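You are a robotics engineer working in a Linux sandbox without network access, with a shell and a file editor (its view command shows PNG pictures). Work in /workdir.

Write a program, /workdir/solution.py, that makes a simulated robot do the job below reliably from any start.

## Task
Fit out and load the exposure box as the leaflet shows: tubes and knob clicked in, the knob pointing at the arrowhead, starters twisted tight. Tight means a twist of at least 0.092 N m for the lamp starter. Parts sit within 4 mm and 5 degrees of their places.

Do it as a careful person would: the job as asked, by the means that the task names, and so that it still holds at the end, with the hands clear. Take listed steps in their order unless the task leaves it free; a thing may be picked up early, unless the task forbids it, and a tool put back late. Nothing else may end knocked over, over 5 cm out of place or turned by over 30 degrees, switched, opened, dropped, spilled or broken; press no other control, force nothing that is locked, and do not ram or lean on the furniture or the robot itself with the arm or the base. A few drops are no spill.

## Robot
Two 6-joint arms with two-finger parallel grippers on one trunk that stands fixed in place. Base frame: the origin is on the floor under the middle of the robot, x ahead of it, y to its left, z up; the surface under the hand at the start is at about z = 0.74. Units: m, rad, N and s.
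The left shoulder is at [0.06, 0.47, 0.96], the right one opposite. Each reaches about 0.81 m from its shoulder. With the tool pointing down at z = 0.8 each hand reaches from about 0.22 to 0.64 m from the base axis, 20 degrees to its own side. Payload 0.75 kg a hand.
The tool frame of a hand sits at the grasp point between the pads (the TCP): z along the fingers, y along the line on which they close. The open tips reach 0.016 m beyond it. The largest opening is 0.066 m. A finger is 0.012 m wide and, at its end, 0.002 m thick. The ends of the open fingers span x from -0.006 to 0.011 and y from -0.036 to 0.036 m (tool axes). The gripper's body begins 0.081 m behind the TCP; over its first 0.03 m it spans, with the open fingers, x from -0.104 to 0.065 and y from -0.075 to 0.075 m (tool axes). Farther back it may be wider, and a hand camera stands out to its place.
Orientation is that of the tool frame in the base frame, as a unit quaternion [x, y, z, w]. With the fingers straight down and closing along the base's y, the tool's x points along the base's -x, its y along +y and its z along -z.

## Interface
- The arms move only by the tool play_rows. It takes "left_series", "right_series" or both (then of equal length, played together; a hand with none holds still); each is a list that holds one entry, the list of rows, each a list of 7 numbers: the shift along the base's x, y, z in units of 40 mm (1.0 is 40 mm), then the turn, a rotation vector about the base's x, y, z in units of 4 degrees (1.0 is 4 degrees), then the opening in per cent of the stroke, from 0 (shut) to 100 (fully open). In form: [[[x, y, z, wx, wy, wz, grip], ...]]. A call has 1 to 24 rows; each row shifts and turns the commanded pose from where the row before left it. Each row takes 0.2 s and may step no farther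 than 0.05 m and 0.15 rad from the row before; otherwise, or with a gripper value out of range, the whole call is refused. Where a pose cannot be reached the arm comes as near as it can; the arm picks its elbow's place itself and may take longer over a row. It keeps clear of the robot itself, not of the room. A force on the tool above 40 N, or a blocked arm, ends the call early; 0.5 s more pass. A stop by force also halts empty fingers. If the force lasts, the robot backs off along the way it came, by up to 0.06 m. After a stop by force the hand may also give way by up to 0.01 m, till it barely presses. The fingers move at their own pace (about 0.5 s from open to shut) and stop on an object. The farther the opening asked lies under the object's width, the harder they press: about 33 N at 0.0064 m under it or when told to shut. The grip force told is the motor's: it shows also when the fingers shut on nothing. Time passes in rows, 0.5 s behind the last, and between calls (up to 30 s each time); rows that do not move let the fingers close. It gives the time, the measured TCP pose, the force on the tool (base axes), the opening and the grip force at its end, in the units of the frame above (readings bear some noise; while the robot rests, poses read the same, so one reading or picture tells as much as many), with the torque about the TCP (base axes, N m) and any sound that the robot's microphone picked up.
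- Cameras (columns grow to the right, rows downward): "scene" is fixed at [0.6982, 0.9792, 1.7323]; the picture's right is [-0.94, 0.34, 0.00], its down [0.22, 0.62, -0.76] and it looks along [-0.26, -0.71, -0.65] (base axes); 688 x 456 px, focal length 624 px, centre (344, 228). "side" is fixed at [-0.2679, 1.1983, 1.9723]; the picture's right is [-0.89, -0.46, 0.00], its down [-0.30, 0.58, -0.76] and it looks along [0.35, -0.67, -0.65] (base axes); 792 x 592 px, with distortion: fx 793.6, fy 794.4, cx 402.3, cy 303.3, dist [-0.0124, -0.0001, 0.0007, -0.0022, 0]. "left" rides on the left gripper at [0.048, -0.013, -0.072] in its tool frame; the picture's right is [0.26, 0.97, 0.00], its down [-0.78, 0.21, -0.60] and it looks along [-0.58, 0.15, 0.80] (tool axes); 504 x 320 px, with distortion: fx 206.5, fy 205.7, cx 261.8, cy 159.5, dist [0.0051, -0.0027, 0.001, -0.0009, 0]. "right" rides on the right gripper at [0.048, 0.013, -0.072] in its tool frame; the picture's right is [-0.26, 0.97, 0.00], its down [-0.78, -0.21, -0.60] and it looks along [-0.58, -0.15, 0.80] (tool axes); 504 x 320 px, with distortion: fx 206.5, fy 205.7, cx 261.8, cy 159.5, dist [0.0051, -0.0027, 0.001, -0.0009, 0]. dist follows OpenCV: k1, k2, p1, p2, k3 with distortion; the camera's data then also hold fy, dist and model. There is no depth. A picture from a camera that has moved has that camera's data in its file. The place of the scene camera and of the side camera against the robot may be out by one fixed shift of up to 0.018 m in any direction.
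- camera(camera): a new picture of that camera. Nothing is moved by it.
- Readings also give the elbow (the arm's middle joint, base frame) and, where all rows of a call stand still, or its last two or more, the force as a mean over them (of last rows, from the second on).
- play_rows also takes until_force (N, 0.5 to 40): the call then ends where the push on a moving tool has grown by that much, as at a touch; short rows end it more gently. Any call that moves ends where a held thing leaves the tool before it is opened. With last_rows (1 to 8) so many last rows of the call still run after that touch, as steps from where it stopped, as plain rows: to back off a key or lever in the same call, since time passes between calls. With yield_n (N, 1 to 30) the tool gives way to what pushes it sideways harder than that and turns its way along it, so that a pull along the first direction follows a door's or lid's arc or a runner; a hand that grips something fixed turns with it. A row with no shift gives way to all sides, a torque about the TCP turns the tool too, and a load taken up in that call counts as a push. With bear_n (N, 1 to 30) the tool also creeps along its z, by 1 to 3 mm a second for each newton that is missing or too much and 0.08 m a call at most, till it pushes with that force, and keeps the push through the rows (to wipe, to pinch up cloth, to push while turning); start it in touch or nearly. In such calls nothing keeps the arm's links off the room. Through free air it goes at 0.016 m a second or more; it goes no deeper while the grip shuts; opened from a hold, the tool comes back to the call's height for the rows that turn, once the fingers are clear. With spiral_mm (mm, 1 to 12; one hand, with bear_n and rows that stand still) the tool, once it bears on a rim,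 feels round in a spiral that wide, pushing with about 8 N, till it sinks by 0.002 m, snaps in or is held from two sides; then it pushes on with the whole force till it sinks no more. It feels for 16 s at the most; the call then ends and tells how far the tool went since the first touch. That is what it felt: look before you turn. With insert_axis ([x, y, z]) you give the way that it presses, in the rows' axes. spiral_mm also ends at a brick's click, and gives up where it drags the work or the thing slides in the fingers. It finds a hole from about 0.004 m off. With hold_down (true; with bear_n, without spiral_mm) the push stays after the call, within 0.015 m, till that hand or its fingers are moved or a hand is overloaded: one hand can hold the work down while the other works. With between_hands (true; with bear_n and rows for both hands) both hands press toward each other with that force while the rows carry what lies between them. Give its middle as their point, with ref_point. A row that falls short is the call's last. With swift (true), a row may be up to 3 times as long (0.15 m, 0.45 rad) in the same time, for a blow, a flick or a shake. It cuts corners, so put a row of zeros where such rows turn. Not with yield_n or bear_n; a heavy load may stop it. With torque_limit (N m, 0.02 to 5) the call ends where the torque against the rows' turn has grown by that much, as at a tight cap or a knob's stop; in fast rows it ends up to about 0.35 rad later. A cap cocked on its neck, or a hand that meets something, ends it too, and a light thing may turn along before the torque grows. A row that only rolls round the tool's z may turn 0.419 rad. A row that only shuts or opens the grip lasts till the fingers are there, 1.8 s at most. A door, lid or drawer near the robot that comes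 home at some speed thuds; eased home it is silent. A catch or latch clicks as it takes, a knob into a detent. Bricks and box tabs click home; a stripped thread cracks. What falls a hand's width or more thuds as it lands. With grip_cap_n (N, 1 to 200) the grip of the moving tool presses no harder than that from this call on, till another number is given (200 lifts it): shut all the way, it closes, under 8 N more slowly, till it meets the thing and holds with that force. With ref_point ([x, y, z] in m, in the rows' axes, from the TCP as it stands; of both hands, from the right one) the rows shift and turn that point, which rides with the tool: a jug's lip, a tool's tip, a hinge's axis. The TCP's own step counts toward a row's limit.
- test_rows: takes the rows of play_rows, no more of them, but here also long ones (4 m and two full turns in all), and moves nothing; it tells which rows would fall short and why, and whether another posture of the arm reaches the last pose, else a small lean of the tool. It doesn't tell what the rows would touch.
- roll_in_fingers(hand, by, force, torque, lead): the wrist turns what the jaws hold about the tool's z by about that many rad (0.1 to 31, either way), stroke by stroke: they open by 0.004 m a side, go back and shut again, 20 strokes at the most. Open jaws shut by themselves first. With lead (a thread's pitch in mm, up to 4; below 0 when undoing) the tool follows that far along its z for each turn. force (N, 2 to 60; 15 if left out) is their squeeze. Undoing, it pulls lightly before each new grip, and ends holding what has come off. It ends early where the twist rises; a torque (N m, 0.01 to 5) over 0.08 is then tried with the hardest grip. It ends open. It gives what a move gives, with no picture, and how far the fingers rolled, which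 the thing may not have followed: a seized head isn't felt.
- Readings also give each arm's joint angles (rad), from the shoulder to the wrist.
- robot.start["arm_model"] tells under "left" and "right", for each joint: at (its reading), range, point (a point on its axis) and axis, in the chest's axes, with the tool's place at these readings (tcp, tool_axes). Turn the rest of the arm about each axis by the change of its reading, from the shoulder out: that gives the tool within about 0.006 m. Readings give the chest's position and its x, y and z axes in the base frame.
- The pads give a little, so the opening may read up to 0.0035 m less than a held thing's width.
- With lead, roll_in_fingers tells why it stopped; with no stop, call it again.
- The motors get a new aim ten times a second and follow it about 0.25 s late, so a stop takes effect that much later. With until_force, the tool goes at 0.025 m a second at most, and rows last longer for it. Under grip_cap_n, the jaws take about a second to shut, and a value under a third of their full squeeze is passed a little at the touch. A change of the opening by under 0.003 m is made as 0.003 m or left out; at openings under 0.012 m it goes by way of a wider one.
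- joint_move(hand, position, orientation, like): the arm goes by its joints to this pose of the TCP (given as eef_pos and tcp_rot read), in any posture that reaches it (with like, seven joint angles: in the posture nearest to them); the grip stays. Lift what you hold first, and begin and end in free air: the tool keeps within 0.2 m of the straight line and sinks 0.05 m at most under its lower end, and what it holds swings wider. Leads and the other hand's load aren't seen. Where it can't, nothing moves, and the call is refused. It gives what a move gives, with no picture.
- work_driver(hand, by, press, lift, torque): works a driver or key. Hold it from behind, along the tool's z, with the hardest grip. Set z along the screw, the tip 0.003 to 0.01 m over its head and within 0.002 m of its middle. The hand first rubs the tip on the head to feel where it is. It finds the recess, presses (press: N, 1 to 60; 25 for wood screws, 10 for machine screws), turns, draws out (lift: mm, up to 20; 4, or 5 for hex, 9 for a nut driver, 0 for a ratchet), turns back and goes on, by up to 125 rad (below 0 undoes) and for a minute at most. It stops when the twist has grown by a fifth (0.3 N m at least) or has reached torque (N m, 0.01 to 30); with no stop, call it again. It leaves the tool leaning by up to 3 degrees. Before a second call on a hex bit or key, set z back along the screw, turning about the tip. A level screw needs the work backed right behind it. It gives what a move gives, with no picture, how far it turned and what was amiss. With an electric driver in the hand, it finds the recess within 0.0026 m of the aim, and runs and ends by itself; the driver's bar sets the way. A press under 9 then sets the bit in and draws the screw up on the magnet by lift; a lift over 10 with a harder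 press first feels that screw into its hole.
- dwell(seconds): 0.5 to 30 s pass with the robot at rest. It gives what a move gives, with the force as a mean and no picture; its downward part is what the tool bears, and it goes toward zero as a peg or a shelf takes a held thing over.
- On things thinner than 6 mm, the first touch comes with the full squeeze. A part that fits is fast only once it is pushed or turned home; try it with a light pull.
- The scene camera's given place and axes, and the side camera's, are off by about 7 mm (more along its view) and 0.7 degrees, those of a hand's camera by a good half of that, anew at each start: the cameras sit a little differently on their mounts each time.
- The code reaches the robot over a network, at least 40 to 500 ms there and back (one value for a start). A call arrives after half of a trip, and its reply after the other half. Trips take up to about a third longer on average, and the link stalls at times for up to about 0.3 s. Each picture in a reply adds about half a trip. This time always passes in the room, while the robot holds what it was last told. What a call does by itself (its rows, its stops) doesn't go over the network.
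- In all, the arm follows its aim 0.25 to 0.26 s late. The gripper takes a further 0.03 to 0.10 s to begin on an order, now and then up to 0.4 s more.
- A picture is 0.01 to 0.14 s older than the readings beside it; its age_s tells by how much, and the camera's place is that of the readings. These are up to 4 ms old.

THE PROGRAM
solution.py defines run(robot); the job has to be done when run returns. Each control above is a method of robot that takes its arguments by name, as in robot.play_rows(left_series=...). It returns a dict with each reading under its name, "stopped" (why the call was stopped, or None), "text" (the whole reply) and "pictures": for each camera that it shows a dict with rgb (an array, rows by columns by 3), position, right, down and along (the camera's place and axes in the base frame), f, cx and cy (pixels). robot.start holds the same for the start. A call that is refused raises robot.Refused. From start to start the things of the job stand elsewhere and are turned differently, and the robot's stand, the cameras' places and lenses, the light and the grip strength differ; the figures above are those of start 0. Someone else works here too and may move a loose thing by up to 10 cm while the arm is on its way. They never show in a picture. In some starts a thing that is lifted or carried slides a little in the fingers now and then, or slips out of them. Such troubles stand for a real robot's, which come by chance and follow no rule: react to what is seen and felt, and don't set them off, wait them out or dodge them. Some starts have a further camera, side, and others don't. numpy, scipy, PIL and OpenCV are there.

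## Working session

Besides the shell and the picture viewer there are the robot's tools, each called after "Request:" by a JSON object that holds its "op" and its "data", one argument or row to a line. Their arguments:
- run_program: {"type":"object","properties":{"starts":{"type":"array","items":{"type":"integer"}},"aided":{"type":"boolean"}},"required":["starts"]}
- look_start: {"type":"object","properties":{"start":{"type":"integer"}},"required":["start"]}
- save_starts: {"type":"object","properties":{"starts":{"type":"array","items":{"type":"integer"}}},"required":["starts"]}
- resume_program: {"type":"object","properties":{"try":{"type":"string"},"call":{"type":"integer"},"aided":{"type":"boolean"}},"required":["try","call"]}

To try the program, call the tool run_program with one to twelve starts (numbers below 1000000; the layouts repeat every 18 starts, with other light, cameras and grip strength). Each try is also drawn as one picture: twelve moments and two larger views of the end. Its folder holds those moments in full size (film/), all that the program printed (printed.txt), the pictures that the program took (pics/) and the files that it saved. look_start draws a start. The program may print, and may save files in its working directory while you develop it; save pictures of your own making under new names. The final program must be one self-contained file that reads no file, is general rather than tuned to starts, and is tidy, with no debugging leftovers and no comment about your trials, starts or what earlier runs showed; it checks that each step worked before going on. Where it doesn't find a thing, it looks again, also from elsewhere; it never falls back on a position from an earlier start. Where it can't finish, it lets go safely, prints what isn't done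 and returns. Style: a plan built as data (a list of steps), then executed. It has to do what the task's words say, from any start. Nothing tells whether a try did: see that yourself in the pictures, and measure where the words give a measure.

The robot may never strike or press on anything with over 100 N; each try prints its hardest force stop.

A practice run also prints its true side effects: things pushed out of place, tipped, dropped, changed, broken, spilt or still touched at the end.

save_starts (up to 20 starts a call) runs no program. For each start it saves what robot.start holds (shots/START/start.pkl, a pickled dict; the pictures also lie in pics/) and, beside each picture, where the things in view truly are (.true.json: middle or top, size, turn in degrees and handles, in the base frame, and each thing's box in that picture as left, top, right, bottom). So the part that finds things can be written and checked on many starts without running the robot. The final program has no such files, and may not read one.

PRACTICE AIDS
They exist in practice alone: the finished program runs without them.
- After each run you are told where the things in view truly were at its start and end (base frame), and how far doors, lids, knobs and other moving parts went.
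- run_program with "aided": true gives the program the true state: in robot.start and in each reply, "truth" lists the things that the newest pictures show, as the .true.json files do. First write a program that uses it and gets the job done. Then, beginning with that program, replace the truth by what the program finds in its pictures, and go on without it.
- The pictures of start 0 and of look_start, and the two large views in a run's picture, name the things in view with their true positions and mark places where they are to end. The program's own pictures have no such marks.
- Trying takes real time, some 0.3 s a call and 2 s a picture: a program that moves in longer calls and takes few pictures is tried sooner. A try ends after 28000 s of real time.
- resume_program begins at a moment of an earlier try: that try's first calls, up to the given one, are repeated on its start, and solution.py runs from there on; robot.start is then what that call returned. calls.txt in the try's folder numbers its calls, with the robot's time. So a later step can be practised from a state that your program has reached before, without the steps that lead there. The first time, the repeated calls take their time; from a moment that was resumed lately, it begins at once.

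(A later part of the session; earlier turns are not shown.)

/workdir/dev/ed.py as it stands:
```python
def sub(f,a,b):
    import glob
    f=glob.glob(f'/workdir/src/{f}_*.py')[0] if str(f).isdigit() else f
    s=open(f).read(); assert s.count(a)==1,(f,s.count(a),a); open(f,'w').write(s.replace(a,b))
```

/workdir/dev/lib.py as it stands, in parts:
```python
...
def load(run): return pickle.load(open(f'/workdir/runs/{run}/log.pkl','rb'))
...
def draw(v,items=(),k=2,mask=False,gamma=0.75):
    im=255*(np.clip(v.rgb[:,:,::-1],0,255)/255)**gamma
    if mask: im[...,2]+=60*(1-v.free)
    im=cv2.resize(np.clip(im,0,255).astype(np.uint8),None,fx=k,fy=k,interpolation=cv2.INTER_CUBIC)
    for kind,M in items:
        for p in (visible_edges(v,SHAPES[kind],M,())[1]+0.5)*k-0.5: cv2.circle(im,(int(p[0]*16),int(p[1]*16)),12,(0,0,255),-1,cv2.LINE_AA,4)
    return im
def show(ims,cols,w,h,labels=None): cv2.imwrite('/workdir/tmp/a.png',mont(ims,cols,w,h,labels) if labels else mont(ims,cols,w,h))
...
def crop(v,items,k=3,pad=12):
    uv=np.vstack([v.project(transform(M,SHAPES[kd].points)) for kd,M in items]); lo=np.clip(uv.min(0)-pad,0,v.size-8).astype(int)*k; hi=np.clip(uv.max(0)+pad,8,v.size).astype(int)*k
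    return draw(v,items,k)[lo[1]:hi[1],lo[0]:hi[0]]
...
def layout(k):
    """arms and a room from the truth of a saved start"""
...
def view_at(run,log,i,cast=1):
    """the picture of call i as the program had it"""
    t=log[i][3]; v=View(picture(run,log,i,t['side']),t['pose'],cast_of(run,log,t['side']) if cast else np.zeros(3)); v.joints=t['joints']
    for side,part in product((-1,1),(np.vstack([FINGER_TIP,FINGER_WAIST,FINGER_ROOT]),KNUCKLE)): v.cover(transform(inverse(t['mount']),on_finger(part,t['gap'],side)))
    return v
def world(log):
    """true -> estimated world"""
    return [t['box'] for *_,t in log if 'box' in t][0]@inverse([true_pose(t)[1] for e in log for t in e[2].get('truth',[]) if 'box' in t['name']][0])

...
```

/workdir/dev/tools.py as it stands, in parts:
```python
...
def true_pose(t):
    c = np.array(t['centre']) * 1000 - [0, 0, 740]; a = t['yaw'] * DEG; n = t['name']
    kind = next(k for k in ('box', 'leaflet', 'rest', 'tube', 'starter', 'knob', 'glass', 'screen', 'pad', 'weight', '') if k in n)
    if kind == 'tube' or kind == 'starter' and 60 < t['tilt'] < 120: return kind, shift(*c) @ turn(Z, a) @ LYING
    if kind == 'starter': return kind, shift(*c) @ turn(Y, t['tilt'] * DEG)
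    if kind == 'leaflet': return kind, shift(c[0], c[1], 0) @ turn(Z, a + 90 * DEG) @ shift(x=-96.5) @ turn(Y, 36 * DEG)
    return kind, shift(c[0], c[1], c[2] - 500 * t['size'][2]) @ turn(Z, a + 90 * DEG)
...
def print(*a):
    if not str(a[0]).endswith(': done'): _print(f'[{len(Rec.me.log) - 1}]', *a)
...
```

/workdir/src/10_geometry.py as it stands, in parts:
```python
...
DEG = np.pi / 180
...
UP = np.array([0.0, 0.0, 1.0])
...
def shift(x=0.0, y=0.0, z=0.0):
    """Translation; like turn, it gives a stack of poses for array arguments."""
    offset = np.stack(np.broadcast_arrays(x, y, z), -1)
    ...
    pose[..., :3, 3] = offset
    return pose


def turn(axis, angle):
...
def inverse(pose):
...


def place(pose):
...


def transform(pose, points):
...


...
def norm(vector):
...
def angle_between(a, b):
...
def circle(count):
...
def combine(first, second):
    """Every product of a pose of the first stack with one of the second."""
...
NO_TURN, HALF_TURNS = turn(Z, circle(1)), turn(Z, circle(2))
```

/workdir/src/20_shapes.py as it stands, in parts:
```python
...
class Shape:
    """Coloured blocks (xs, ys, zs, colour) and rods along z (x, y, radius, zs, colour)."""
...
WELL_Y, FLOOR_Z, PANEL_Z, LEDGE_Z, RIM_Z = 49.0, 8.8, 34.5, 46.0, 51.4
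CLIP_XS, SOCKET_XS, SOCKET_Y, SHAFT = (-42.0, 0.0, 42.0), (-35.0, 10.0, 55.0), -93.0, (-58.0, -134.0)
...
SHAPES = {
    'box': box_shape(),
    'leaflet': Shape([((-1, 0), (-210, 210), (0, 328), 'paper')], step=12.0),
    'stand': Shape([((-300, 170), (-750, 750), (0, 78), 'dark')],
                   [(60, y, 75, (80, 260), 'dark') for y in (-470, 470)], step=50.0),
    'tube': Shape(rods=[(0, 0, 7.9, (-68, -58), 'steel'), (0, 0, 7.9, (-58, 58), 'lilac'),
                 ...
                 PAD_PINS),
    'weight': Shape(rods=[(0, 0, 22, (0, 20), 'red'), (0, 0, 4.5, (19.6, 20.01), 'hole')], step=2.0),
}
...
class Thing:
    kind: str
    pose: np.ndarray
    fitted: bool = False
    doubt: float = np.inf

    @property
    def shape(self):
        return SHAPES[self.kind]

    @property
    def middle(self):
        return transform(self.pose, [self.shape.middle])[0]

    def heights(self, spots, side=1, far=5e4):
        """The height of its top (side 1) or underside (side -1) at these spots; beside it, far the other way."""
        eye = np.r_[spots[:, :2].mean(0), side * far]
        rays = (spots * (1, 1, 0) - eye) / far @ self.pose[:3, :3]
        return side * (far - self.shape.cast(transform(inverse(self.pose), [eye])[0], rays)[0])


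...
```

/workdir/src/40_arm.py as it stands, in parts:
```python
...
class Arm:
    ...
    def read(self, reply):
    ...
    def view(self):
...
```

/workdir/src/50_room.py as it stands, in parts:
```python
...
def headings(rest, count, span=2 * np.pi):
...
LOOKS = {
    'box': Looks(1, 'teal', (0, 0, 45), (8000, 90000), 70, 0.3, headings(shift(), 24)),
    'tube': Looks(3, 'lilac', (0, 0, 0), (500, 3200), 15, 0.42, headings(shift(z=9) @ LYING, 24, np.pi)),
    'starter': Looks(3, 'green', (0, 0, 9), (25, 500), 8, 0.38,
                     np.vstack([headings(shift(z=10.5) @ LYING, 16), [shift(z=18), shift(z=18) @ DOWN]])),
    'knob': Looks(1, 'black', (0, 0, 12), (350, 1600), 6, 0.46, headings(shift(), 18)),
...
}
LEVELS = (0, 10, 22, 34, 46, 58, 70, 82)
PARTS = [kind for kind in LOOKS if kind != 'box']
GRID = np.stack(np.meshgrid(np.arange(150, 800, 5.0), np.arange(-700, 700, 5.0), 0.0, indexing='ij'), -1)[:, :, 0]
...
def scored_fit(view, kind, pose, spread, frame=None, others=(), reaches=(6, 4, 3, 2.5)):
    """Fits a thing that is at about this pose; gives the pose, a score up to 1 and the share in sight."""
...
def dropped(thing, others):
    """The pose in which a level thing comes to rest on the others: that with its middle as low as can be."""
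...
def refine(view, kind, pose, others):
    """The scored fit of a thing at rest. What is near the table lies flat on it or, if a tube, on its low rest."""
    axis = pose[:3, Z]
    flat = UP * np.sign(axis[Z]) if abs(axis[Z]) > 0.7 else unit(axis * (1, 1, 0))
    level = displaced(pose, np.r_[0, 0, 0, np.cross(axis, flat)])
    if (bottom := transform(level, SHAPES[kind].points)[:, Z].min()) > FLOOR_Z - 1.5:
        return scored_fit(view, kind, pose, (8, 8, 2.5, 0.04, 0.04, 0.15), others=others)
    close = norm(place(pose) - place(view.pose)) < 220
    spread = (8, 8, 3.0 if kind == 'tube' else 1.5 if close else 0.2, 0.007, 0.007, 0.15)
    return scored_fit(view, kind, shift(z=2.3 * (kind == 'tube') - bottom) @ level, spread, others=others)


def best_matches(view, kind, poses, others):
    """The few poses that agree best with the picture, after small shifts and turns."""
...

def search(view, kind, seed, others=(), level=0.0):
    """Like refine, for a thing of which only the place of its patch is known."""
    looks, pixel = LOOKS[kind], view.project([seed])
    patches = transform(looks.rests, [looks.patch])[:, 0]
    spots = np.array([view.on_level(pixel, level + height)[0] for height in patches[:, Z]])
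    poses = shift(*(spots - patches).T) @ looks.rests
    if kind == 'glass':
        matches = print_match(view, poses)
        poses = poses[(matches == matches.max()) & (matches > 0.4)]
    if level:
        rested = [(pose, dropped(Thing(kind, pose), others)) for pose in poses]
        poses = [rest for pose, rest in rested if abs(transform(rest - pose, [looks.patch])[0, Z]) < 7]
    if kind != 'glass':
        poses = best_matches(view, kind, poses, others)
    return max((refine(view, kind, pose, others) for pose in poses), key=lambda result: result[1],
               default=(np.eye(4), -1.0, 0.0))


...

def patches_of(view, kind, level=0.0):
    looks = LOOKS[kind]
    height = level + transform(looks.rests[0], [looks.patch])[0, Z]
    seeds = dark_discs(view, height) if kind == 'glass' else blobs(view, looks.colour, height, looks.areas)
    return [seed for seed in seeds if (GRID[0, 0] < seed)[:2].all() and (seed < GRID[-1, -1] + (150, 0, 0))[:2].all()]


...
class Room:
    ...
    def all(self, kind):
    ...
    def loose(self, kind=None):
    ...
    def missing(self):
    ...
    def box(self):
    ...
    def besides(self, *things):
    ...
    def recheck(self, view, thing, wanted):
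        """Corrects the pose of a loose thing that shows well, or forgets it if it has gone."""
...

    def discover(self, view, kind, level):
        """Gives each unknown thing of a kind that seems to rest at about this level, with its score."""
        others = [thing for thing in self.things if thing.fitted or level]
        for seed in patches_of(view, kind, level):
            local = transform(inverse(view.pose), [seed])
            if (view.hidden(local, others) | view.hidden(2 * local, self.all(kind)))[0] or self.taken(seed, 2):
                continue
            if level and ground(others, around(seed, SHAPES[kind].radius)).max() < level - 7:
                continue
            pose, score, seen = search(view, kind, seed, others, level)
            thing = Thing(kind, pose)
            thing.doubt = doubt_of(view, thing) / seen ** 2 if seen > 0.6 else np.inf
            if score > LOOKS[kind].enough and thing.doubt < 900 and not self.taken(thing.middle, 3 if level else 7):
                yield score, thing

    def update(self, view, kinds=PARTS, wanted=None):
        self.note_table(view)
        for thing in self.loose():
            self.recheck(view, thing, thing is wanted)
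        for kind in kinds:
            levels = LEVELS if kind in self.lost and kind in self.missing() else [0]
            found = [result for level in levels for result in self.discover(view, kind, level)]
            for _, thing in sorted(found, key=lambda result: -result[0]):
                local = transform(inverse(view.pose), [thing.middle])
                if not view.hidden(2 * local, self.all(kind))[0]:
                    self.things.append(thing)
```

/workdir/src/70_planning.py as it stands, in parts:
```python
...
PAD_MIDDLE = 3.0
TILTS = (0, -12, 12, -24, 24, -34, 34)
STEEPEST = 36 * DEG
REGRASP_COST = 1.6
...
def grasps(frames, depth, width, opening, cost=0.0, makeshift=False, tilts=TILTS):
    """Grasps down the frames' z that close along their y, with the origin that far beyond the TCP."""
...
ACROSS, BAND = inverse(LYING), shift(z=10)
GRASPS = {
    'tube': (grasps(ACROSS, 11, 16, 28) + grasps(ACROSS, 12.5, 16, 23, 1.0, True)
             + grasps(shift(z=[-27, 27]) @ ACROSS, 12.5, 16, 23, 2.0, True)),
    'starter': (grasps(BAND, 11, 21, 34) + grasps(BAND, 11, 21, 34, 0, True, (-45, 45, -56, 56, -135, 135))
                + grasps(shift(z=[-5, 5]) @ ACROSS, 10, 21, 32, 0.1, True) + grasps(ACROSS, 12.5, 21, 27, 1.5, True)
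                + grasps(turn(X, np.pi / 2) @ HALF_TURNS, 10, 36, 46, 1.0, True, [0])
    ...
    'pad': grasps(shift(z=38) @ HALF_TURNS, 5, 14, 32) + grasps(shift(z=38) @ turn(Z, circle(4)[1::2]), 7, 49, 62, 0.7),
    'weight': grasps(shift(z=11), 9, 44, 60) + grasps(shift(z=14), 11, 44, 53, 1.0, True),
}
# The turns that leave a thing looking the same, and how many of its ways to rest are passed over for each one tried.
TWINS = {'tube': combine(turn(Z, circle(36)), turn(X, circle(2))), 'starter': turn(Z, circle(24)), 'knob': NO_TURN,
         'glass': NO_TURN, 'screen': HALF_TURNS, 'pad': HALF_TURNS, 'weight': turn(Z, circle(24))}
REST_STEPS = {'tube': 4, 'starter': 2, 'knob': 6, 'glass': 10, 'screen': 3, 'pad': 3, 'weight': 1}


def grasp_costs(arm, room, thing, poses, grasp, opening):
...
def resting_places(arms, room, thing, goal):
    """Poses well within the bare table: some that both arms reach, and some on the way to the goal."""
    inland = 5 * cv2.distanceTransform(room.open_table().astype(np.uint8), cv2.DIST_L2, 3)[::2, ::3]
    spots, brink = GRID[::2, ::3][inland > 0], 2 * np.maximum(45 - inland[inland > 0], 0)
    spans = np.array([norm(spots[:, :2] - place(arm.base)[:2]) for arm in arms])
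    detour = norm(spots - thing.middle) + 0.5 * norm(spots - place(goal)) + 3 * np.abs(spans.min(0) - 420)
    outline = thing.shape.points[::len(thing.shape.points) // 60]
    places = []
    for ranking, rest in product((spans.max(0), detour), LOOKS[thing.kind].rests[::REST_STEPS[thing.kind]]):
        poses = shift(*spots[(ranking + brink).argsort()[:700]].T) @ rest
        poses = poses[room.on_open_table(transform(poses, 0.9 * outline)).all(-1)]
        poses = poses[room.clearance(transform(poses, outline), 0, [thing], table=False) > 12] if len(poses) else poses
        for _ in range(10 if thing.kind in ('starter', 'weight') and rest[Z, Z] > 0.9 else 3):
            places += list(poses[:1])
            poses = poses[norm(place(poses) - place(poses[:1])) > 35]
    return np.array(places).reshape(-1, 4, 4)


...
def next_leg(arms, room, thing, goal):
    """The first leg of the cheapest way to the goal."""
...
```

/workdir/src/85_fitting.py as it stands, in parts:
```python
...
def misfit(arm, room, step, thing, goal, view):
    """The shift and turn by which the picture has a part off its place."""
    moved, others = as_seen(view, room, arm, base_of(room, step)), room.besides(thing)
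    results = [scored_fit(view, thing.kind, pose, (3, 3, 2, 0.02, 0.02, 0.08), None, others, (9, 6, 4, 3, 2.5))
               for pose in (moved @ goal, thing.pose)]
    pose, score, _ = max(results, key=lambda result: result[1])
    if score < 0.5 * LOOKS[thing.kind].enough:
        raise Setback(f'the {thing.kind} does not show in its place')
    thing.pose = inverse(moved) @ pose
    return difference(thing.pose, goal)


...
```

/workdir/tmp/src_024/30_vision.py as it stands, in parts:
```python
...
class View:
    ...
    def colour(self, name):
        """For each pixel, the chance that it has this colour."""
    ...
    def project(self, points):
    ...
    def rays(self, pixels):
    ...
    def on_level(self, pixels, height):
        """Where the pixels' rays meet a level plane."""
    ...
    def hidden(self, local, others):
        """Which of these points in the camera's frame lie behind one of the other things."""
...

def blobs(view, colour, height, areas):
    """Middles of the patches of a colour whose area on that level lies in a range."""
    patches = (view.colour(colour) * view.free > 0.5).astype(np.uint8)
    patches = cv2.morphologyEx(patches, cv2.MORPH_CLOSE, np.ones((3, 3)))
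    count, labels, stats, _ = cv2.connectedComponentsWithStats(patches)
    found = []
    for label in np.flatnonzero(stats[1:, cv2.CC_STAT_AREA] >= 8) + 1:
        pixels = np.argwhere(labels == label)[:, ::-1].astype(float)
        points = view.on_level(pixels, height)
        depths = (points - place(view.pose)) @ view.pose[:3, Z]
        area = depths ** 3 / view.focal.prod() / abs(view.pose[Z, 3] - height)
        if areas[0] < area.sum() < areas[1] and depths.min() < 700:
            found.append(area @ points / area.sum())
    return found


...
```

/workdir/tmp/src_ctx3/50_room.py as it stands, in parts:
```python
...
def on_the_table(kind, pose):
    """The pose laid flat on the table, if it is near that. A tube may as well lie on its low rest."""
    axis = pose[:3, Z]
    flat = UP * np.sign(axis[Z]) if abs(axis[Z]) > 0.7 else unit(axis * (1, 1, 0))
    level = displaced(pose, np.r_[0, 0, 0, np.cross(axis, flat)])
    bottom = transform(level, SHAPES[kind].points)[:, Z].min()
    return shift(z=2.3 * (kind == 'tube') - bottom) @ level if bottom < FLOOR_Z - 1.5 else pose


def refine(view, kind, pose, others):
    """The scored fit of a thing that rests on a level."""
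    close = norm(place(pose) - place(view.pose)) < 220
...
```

```bash
cd /workdir && cp -r src tmp/src_025 && python - <<'E'
exec(open('dev/ed.py').read())
sub(20,"""    doubt: float = np.inf
""","""    doubt: float = np.inf
    fallen: bool = False
""")
sub(30,'''def blobs(view, colour, height, areas):
    """Middles of the patches of a colour whose area on that level lies in a range."""
    patches = (view.colour(colour) * view.free > 0.5).astype(np.uint8)
''','''def blobs(view, colour, height, areas, known=()):
    """Middles of the patches of a colour, known things left out, whose area on that level lies in a range."""
    patches = (view.colour(colour) * view.free > 0.5).astype(np.uint8)
    patches[patches > 0] = ~view.hidden(2000 * view.rays(np.argwhere(patches)[:, ::-1]), known)
''')
sub(50,'''LEVELS = (0, 10, 22, 34, 46, 58, 70, 82)
''','''# A thing that fell may rest on any of these levels, and a weight may lean there or stand on its rim.
LEVELS = (0, 10, 22, 34, 46, 58, 70, 82, 94, 104)
TUMBLES = {'weight': np.vstack([headings(shift(z=22) @ turn(Y, tilt * DEG) @ shift(z=-10), count, span * np.pi)
                                for tilt, count, span in ((22, 8, 2), (45, 12, 2), (67, 16, 2), (90, 12, 1))])}
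''')
sub(50,'''    if (bottom := transform(level, SHAPES[kind].points)[:, Z].min()) > FLOOR_Z - 1.5:
        return scored_fit(view, kind, pose, (8, 8, 2.5, 0.04, 0.04, 0.15), others=others)
''','''    bottom = transform(level, SHAPES[kind].points)[:, Z].min()
    if kind in TUMBLES and (bottom > FLOOR_Z - 1.5 or angle_between(axis, flat) > 0.2):
        return scored_fit(view, kind, pose, (8, 8, 5, 0.12, 0.12, 0.15), others=others)
    if bottom > FLOOR_Z - 1.5:
        return scored_fit(view, kind, pose, (8, 8, 2.5, 0.04, 0.04, 0.15), others=others)
''')
sub(50,'''def search(view, kind, seed, others=(), level=0.0):
    """Like refine, for a thing of which only the place of its patch is known."""
    looks, pixel = LOOKS[kind], view.project([seed])
    patches = transform(looks.rests, [looks.patch])[:, 0]
    spots = np.array([view.on_level(pixel, level + height)[0] for height in patches[:, Z]])
    poses = shift(*(spots - patches).T) @ looks.rests
    if kind == 'glass':
''','''def search(view, kind, seed, others=(), level=0.0, fallen=False):
    """Like refine, for a thing of which only the place of its patch is known."""
    looks, pixel = LOOKS[kind], view.project([seed])

    def on_the_ray(rests):
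        patches = transform(rests, [looks.patch])[:, 0]
        spots = np.array([view.on_level(pixel, level + height)[0] for height in patches[:, Z]])
        return shift(*(spots - patches).T) @ rests

    poses = on_the_ray(looks.rests)
    if kind == 'glass':
''')
sub(50,'''    if kind != 'glass':
        poses = best_matches(view, kind, poses, others)
''','''    if kind != 'glass':
        poses = list(best_matches(view, kind, poses, others))
    if fallen and kind in TUMBLES:
        poses += best_matches(view, kind, on_the_ray(TUMBLES[kind]), others)
''')
sub(50,'''def patches_of(view, kind, level=0.0):''','''def patches_of(view, kind, level=0.0, known=()):''')
sub(50,"blobs(view, looks.colour, height, looks.areas)","blobs(view, looks.colour, height, looks.areas, known)")
sub(50,'''        pose, score, _ = max(results, key=lambda result: result[1])
        if score > LOOKS''','''        if wanted and thing.fallen and thing.kind in TUMBLES:
            seed = Thing(thing.kind, results[0][0]).middle
            results += [search(view, thing.kind, seed, others, level, True)
                        for level in LEVELS if abs(level + 16 - seed[Z]) < 25]
        pose, score, _ = max(results, key=lambda result: result[1] + 0.04 * (result is results[0]))
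        if score > LOOKS''')
sub(50,'''    def discover(self, view, kind, level):''','''    def discover(self, view, kind, level, fallen):''')
sub(50,"for seed in patches_of(view, kind, level):","for seed in patches_of(view, kind, level, self.all(kind) if fallen else ()):")
sub(50,'''search(view, kind, seed, others, level)
            thing = Thing(kind, pose)
''','''search(view, kind, seed, others, level, fallen)
            thing = Thing(kind, pose, fallen=fallen)
''')
sub(50,'''            levels = LEVELS if kind in self.lost and kind in self.missing() else [0]
            found = [result for level in levels for result in self.discover(view, kind, level)]
''','''            fallen = kind in self.lost and kind in self.missing()
            found = [result for level in (LEVELS if fallen else [0])
                     for result in self.discover(view, kind, level, fallen)]
''')
E
cat > tmp/t104.py <<'E'
# lost search on logged pictures: python tmp/t104.py kind RUN:i,j ...
exec(open('/workdir/dev/lib.py').read())
np.set_printoptions(precision=1)
k=sys.argv[1]; ims=[];lab=[]
for a in sys.argv[2:]:
    run,idx=a.split(':'); log=load(run); W=world(log)
    for i in map(int,idx.split(',')):
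        t=log[i][3]; v=view_at(run,log,i); room=Room(); room.things=[Thing(*x) for x in t['things']]; room.lost[k]=0
        c=room.loose(k); t0=time.time(); near=lambda th:norm(th.middle-v.on_level(v.centre[None]-[0,40],30)[0])
        if t['stack'][-2]=='fetch':
            th=min(c,key=near); th.fallen=True; room.recheck(v,th,True); new=[th] if th in room.things else []
        else:
            if k not in room.missing(): room.things.remove(min(c,key=near))
            old=list(room.things); room.update(v,[k]); new=[x for x in room.things if x not in old]
        T=[(W@true_pose(x)[1]@shift(z=10),x['tilt']) for x in log[i][2]['truth'] if true_pose(x)[0]==k]
        print(run,i,t['stack'][-2],'%.1fs'%(time.time()-t0),[(th.middle,round(angle_between(th.pose[:3,Z],UP)/DEG)) for th in new],'true',[(place(M),tl) for M,tl in T])
        ims.append(crop(v,[(k,th.pose) for th in new],4,30) if new else draw(v)); lab.append(f'{run} {i}')
show(ims,4,380,300,lab)
E
python tmp/t104.py weight 025_start79:533,535,537,539,542,545,577,622,624,627,634,636 025_start72:932,934,937,968
```

```text
025_start79 533 look 0.0s [] true [(array([382.5,  89.8,  84. ]), 0), (array([ 377.2, -185.2,   20. ]), 90)]
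025_start79 535 look 0.4s [(array([ 380. , -184.4,   22. ]), 90)] true [(array([382.5,  89.8,  84. ]), 0), (array([ 377.2, -185.2,   20. ]), 90)]
025_start79 537 look 0.4s [(array([ 377.7, -185.3,   22. ]), 90)] true [(array([382.5,  89.8,  84. ]), 0), (array([ 377.2, -185.2,   20. ]), 90)]
025_start79 539 look 0.4s [(array([ 378. , -185.3,   22. ]), 90)] true [(array([382.5,  89.8,  84. ]), 0), (array([ 377.2, -185.2,   20. ]), 90)]
025_start79 542 fetch 0.7s [(array([ 377.7, -185.5,   22. ]), 90)] true [(array([382.5,  89.8,  84. ]), 0), (array([ 377.2, -185.2,   20. ]), 90)]
025_start79 545 fetch 0.8s [(array([ 377.7, -185.7,   21.1]), 90)] true [(array([382.5,  89.8,  84. ]), 0), (array([ 377.2, -185.2,   20. ]), 90)]
025_start79 577 look 0.4s [(array([ 378. , -185.2,   22. ]), 90)] true [(array([382.5,  89.8,  84. ]), 0), (array([ 377.2, -185.2,   20. ]), 90)]
025_start79 622 look 2.0s [(array([376.8,  -2.3,  94.7]), 89)] true [(array([384.5,  92.8,  84. ]), 0), (array([376.4,  -3.2,  95. ]), 90)]
025_start79 624 look 2.1s [(array([376.5,  -2.3,  94.1]), 90)] true [(array([384.5,  92.8,  84. ]), 0), (array([376.4,  -3.2,  95. ]), 90)]
025_start79 627 fetch 2.0s [(array([376.7,  -3.2,  94.8]), 90)] true [(array([384.5,  92.8,  84. ]), 0), (array([376.4,  -3.2,  95. ]), 90)]
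025_start79 634 look 2.0s [(array([373.7,   7.7,  96.2]), 89)] true [(array([386.6,  94.8,  84. ]), 0), (array([372.4,   6.8,  95. ]), 90)]
025_start79 636 look 2.0s [(array([373.3,   7.9,  95.1]), 89)] true [(array([386.6,  94.8,  84. ]), 0), (array([372.4,   6.8,  95. ]), 90)]
025_start72 932 look 1.9s [(array([369.1,  22.7,  89.2]), 95)] true [(array([ 477.9, -542. ,   10. ]), 0), (array([372.2,  21.6, 113. ]), 0)]
025_start72 934 look 2.1s [(array([374. ,  22.9, 113.5]), 1)] true [(array([ 477.9, -542. ,   10. ]), 0), (array([372.2,  21.6, 113. ]), 0)]
025_start72 937 fetch 1.9s [(array([374.5,  21.5, 108.8]), 66)] true [(array([ 477.9, -542. ,   10. ]), 0), (array([372.2,  21.6, 113. ]), 0)]
025_start72 968 look 2.0s [(array([374.1,  18.3, 112.6]), 1)] true [(array([ 480.8, -549. ,   10. ]), 0), (array([373.2,  17.6, 113. ]), 0)]
```

View /workdir/tmp/a.png

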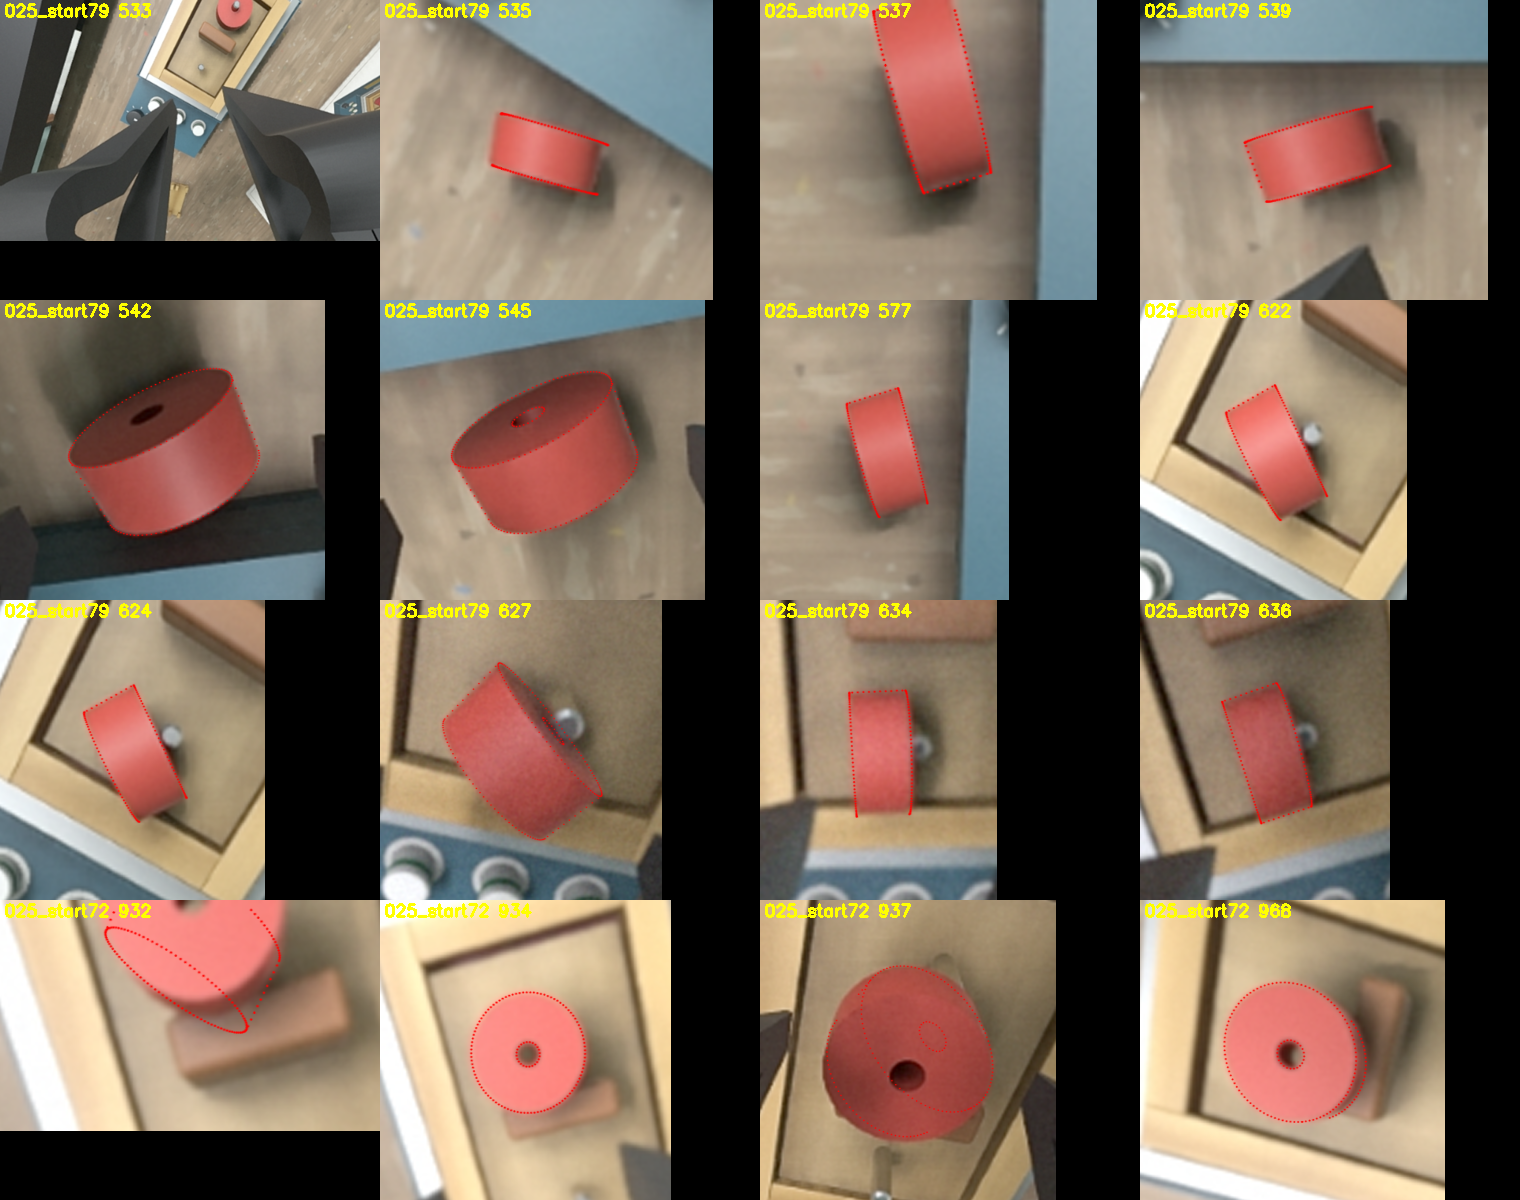

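```bash
cd /workdir && python - <<'E'
exec(open('dev/ed.py').read())
sub(20,"""    'weight': Shape(rods=[(0, 0, 22, (0, 20), 'red'), (0, 0, 4.5, (19.6, 20.01), 'hole')], step=2.0),""",
"""    'weight': Shape(rods=[(0, 0, 22, (0, 20), 'red'), (0, 0, 4.5, (-0.01, 0), 'hole'),
                          (0, 0, 4.5, (20, 20.01), 'hole')], step=2.0),""")
sub(50,'''        if wanted and thing.fallen and thing.kind in TUMBLES:
            seed = Thing(thing.kind, results[0][0]).middle
            results += [search(view, thing.kind, seed, others, level, True)
                        for level in LEVELS if abs(level + 16 - seed[Z]) < 25]
''','''        if thing.fallen and thing.kind in TUMBLES:
            results += [search(view, thing.kind, seed, others, level, True) for level in LEVELS
                        for seed in patches_of(view, thing.kind, level) if norm(seed - thing.middle) < 45]
''')
sub(70,'''    'weight': grasps(shift(z=11), 9, 44, 60) + grasps(shift(z=14), 11, 44, 53, 1.0, True),
''','''    'weight': (grasps(shift(z=11), 9, 44, 60) + grasps(shift(z=14), 11, 44, 53, 1.0, True)
               + grasps(shift(z=10), 6, 44, 56, 0.5, True, (*STEEP_TILTS, -90, 90))
               + grasps(shift(z=10) @ turn(X, np.pi / 2), 14, 20, 32, 1.0, True)),
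''')
sub(70,"grasps(BAND, 11, 21, 34, 0, True, (-45, 45, -56, 56, -135, 135))","grasps(BAND, 11, 21, 34, 0, True, (*STEEP_TILTS, -135, 135))")
sub(70,"TILTS = (0, -12, 12, -24, 24, -34, 34)\n","TILTS, STEEP_TILTS = (0, -12, 12, -24, 24, -34, 34), (-45, 45, -56, 56)\n")
sub(70,'''# The turns that leave a thing looking the same, and how many of its ways to rest are passed over for each one tried.
''','''# The turns that leave a thing looking the same.
''')
sub(70,"""'pad': HALF_TURNS, 'weight': turn(Z, circle(24))}
REST_STEPS""","""'pad': HALF_TURNS,
         'weight': combine(turn(Z, circle(24)), shift(z=10) @ turn(X, circle(2)) @ shift(z=-10))}
# Of the ways in which a thing can rest, every so-manyth is tried for setting it down.
REST_STEPS""")
sub(70,'''    places = []
    for ranking, rest in product((spans.max(0), detour), LOOKS[thing.kind].rests[::REST_STEPS[thing.kind]]):
''','''    places, rests = [], LOOKS[thing.kind].rests[::REST_STEPS[thing.kind]]
    if thing.kind in TUMBLES and abs(thing.pose[Z, Z]) < 0.7:
        rests = np.vstack([rests, TUMBLES[thing.kind][-12::3]])
    for ranking, rest in product((spans.max(0), detour), rests):
''')
E
python tmp/t104.py weight 025_start79:542,627 025_start72:937,940; cat > tmp/t105.py <<'E'
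# planner on tumbled weights
exec(open('/workdir/dev/lib.py').read())
np.set_printoptions(precision=0)
rng=np.random.default_rng(1); import collections; C=collections.Counter()
for k in (0,1,2,6,8,12,16):
    arms,room=layout(k); B=room.box.pose; w=room.loose('weight')[0]
    room.things=[t for t in room.things if t.kind=='box' or t is w or t.kind=='stand']
    room.things+=[Thing('glass',B@shift(0,49,46),True),Thing('screen',B@shift(0,49,51),True),Thing('pad',B@shift(0,49,53),True),Thing('knob',B@shift(*SHAFT,34.8),True)]+[Thing('starter',B@shift(x,SOCKET_Y,40.5),True) for x in SOCKET_XS]
    for n in range(12):
        while True:
            p=B@shift(rng.uniform(-170,100),rng.uniform(-300,130)); w.pose=p@TUMBLES['weight'][-1-rng.integers(12)] if n%3 else p
            w.pose=dropped(w,room.besides(w))
            if (abs(w.pose[2,2])<.15 or abs(w.pose[2,2])>.8): break
        at=(place(inverse(B)@w.pose),round(angle_between(w.pose[:3,Z],UP)/DEG)); legs=[]; t0=time.time()
        for _ in range(5):
            l=next_leg(arms,room,w,B@shift(0,7,74))
            if not l: legs.append(None); break
            legs.append((l.arm.side[0],GRASPS['weight'].index(l.grasp))); w.pose=l.end
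            if l.last: break
        C[len(legs) if legs[-1] else None]+=1
        if not legs[-1] or len(legs)>3: print(k,at,legs,round(time.time()-t0,1))
print(C)
E
time python tmp/t105.py
```

```text
025_start79 542 fetch 1.3s [(array([ 377.7, -185.5,   22. ]), 90)] true [(array([382.5,  89.8,  84. ]), 0), (array([ 377.2, -185.2,   20. ]), 90)]
025_start79 627 fetch 3.1s [(array([376.5,  -2.9,  95.9]), 90)] true [(array([384.5,  92.8,  84. ]), 0), (array([376.4,  -3.2,  95. ]), 90)]
025_start72 937 fetch 1.5s [(array([372.7,  22.3, 113.7]), 0)] true [(array([ 477.9, -542. ,   10. ]), 0), (array([372.2,  21.6, 113. ]), 0)]
025_start72 940 fetch 1.0s [(array([ 476.4, -542.8,   10.6]), 0)] true [(array([ 477.9, -542. ,   10. ]), 0), (array([372.2,  21.6, 113. ]), 0)]
0 (array([-124.,  101.,   22.]), 90) [None] 2.2
0 (array([-172.,   21.,   22.]), 90) [None] 2.3
0 (array([ -52., -218.,   22.]), 90) [None] 2.3
0 (array([ -31., -188.,   22.]), 90) [None] 2.0
0 (array([-139.,  -42.,   22.]), 90) [None] 2.3
0 (array([ -55., -278.,   22.]), 90) [None] 2.0
1 (array([-116.,   35.,   22.]), 90) [None] 2.2
1 (array([-141.,   61.,   22.]), 90) [None] 2.2
1 (array([ -53., -182.,   22.]), 90) [None] 1.9
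1 (array([  56., -189.,   22.]), 90) [None] 2.0
1 (array([  97., -242.,   22.]), 90) [None] 2.0
1 (array([ -11., -299.,   22.]), 90) [None] 2.0
1 (array([   1., -201.,   22.]), 90) [None] 2.2
1 (array([-122.,   52.,   22.]), 90) [None] 2.0
2 (array([-134., -144.,   22.]), 90) [None] 1.9
2 (array([  22., -232.,   22.]), 90) [None] 1.7
2 (array([  10., -141.,   56.]), 90) [None] 1.8
2 (array([ -32., -221.,   22.]), 90) [None] 1.8
2 (array([-114., -190.,   22.]), 90) [None] 1.8
6 (array([-152., -100.,   22.]), 90) [None] 2.0
6 (array([  49., -180.,   45.]), 90) [None] 1.6
6 (array([  37., -224.,   22.]), 90) [None] 1.5
6 (array([  47., -132.,   56.]), 90) [None] 1.6
6 (array([  87., -223.,   22.]), 90) [None] 1.6
6 (array([91., 26., 54.]), 34) [None] 0.6
6 (array([-170.,  -96.,   22.]), 90) [None] 2.1
8 (array([ -60., -210.,   22.]), 90) [None] 2.1
8 (array([  66., -298.,   22.]), 90) [None] 1.8
8 (array([ -47., -150.,   72.]), 85) [None] 2.3
8 (array([ -39., -255.,   22.]), 90) [None] 2.1
8 (array([ 71.,  10., 101.]), 90) [None] 2.3
8 (array([-112., -270.,   22.]), 90) [None] 2.0
12 (array([-171., -220.,   22.]), 90) [None] 2.0
12 (array([  96., -239.,   22.]), 90) [None] 1.7
12 (array([  24., -191.,   22.]), 90) [None] 1.8
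12 (array([-149., -230.,   22.]), 90) [None] 2.0
12 (array([ 48., 101., 101.]), 90) [None] 2.0
12 (array([-135.,  -45.,   22.]), 90) [None] 2.0
12 (array([-108., -191.,   22.]), 90) [None] 2.0
16 (array([-168., -122.,   22.]), 90) [None] 2.1
16 (array([-172., -272.,   22.]), 90) [None] 1.8
16 (array([-102., -124.,   22.]), 90) [None] 2.1
16 (array([-164.,   45.,   22.]), 90) [None] 1.8
16 (array([-156., -270.,   22.]), 90) [None] 1.8
16 (array([-144., -134.,   22.]), 90) [None] 2.1
Counter({None: 45, 1: 33, 2: 6})
real	2m10.097s
user	2m5.875s
sys	0m4.294s
```

```bash
cd /workdir && ls && wc -l src/* && cat build.sh && cat tmp/t105.py
```

```text
build.sh
dev
pics
runs
shots
solution.py
src
start0
tmp
  137 src/10_geometry.py
  196 src/20_shapes.py
  282 src/30_vision.py
  165 src/40_arm.py
  313 src/50_room.py
  120 src/60_motion.py
  171 src/65_survey.py
  142 src/70_planning.py
  144 src/80_handling.py
  217 src/85_fitting.py
   17 src/88_plan.py
   27 src/90_main.py
 1931 total
#!/bin/bash
# build.sh [dev files]  -> solution.py ; without an argument the final program
cd /workdir
files=$(ls src/[1-9]*.py); if [ -n "$1" ]; then files="$files dev/tools.py $*"; fi
python - $files <<'P'
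import sys
open('solution.py','w').write('\n\n\n'.join(open(f).read().strip('\n') for f in sys.argv[1:])+'\n')
P
python -c "import ast;ast.parse(open('/workdir/solution.py').read())" && wc -l solution.py
# planner on tumbled weights
exec(open('/workdir/dev/lib.py').read())
np.set_printoptions(precision=0)
rng=np.random.default_rng(1); import collections; C=collections.Counter()
for k in (0,1,2,6,8,12,16):
    arms,room=layout(k); B=room.box.pose; w=room.loose('weight')[0]
    room.things=[t for t in room.things if t.kind=='box' or t is w or t.kind=='stand']
    room.things+=[Thing('glass',B@shift(0,49,46),True),Thing('screen',B@shift(0,49,51),True),Thing('pad',B@shift(0,49,53),True),Thing('knob',B@shift(*SHAFT,34.8),True)]+[Thing('starter',B@shift(x,SOCKET_Y,40.5),True) for x in SOCKET_XS]
    for n in range(12):
        while True:
            p=B@shift(rng.uniform(-170,100),rng.uniform(-300,130)); w.pose=p@TUMBLES['weight'][-1-rng.integers(12)] if n%3 else p
            w.pose=dropped(w,room.besides(w))
            if (abs(w.pose[2,2])<.15 or abs(w.pose[2,2])>.8): break
        at=(place(inverse(B)@w.pose),round(angle_between(w.pose[:3,Z],UP)/DEG)); legs=[]; t0=time.time()
        for _ in range(5):
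            l=next_leg(arms,room,w,B@shift(0,7,74))
            if not l: legs.append(None); break
            legs.append((l.arm.side[0],GRASPS['weight'].index(l.grasp))); w.pose=l.end
            if l.last: break
        C[len(legs) if legs[-1] else None]+=1
        if not legs[-1] or len(legs)>3: print(k,at,legs,round(time.time()-t0,1))
print(C)
```

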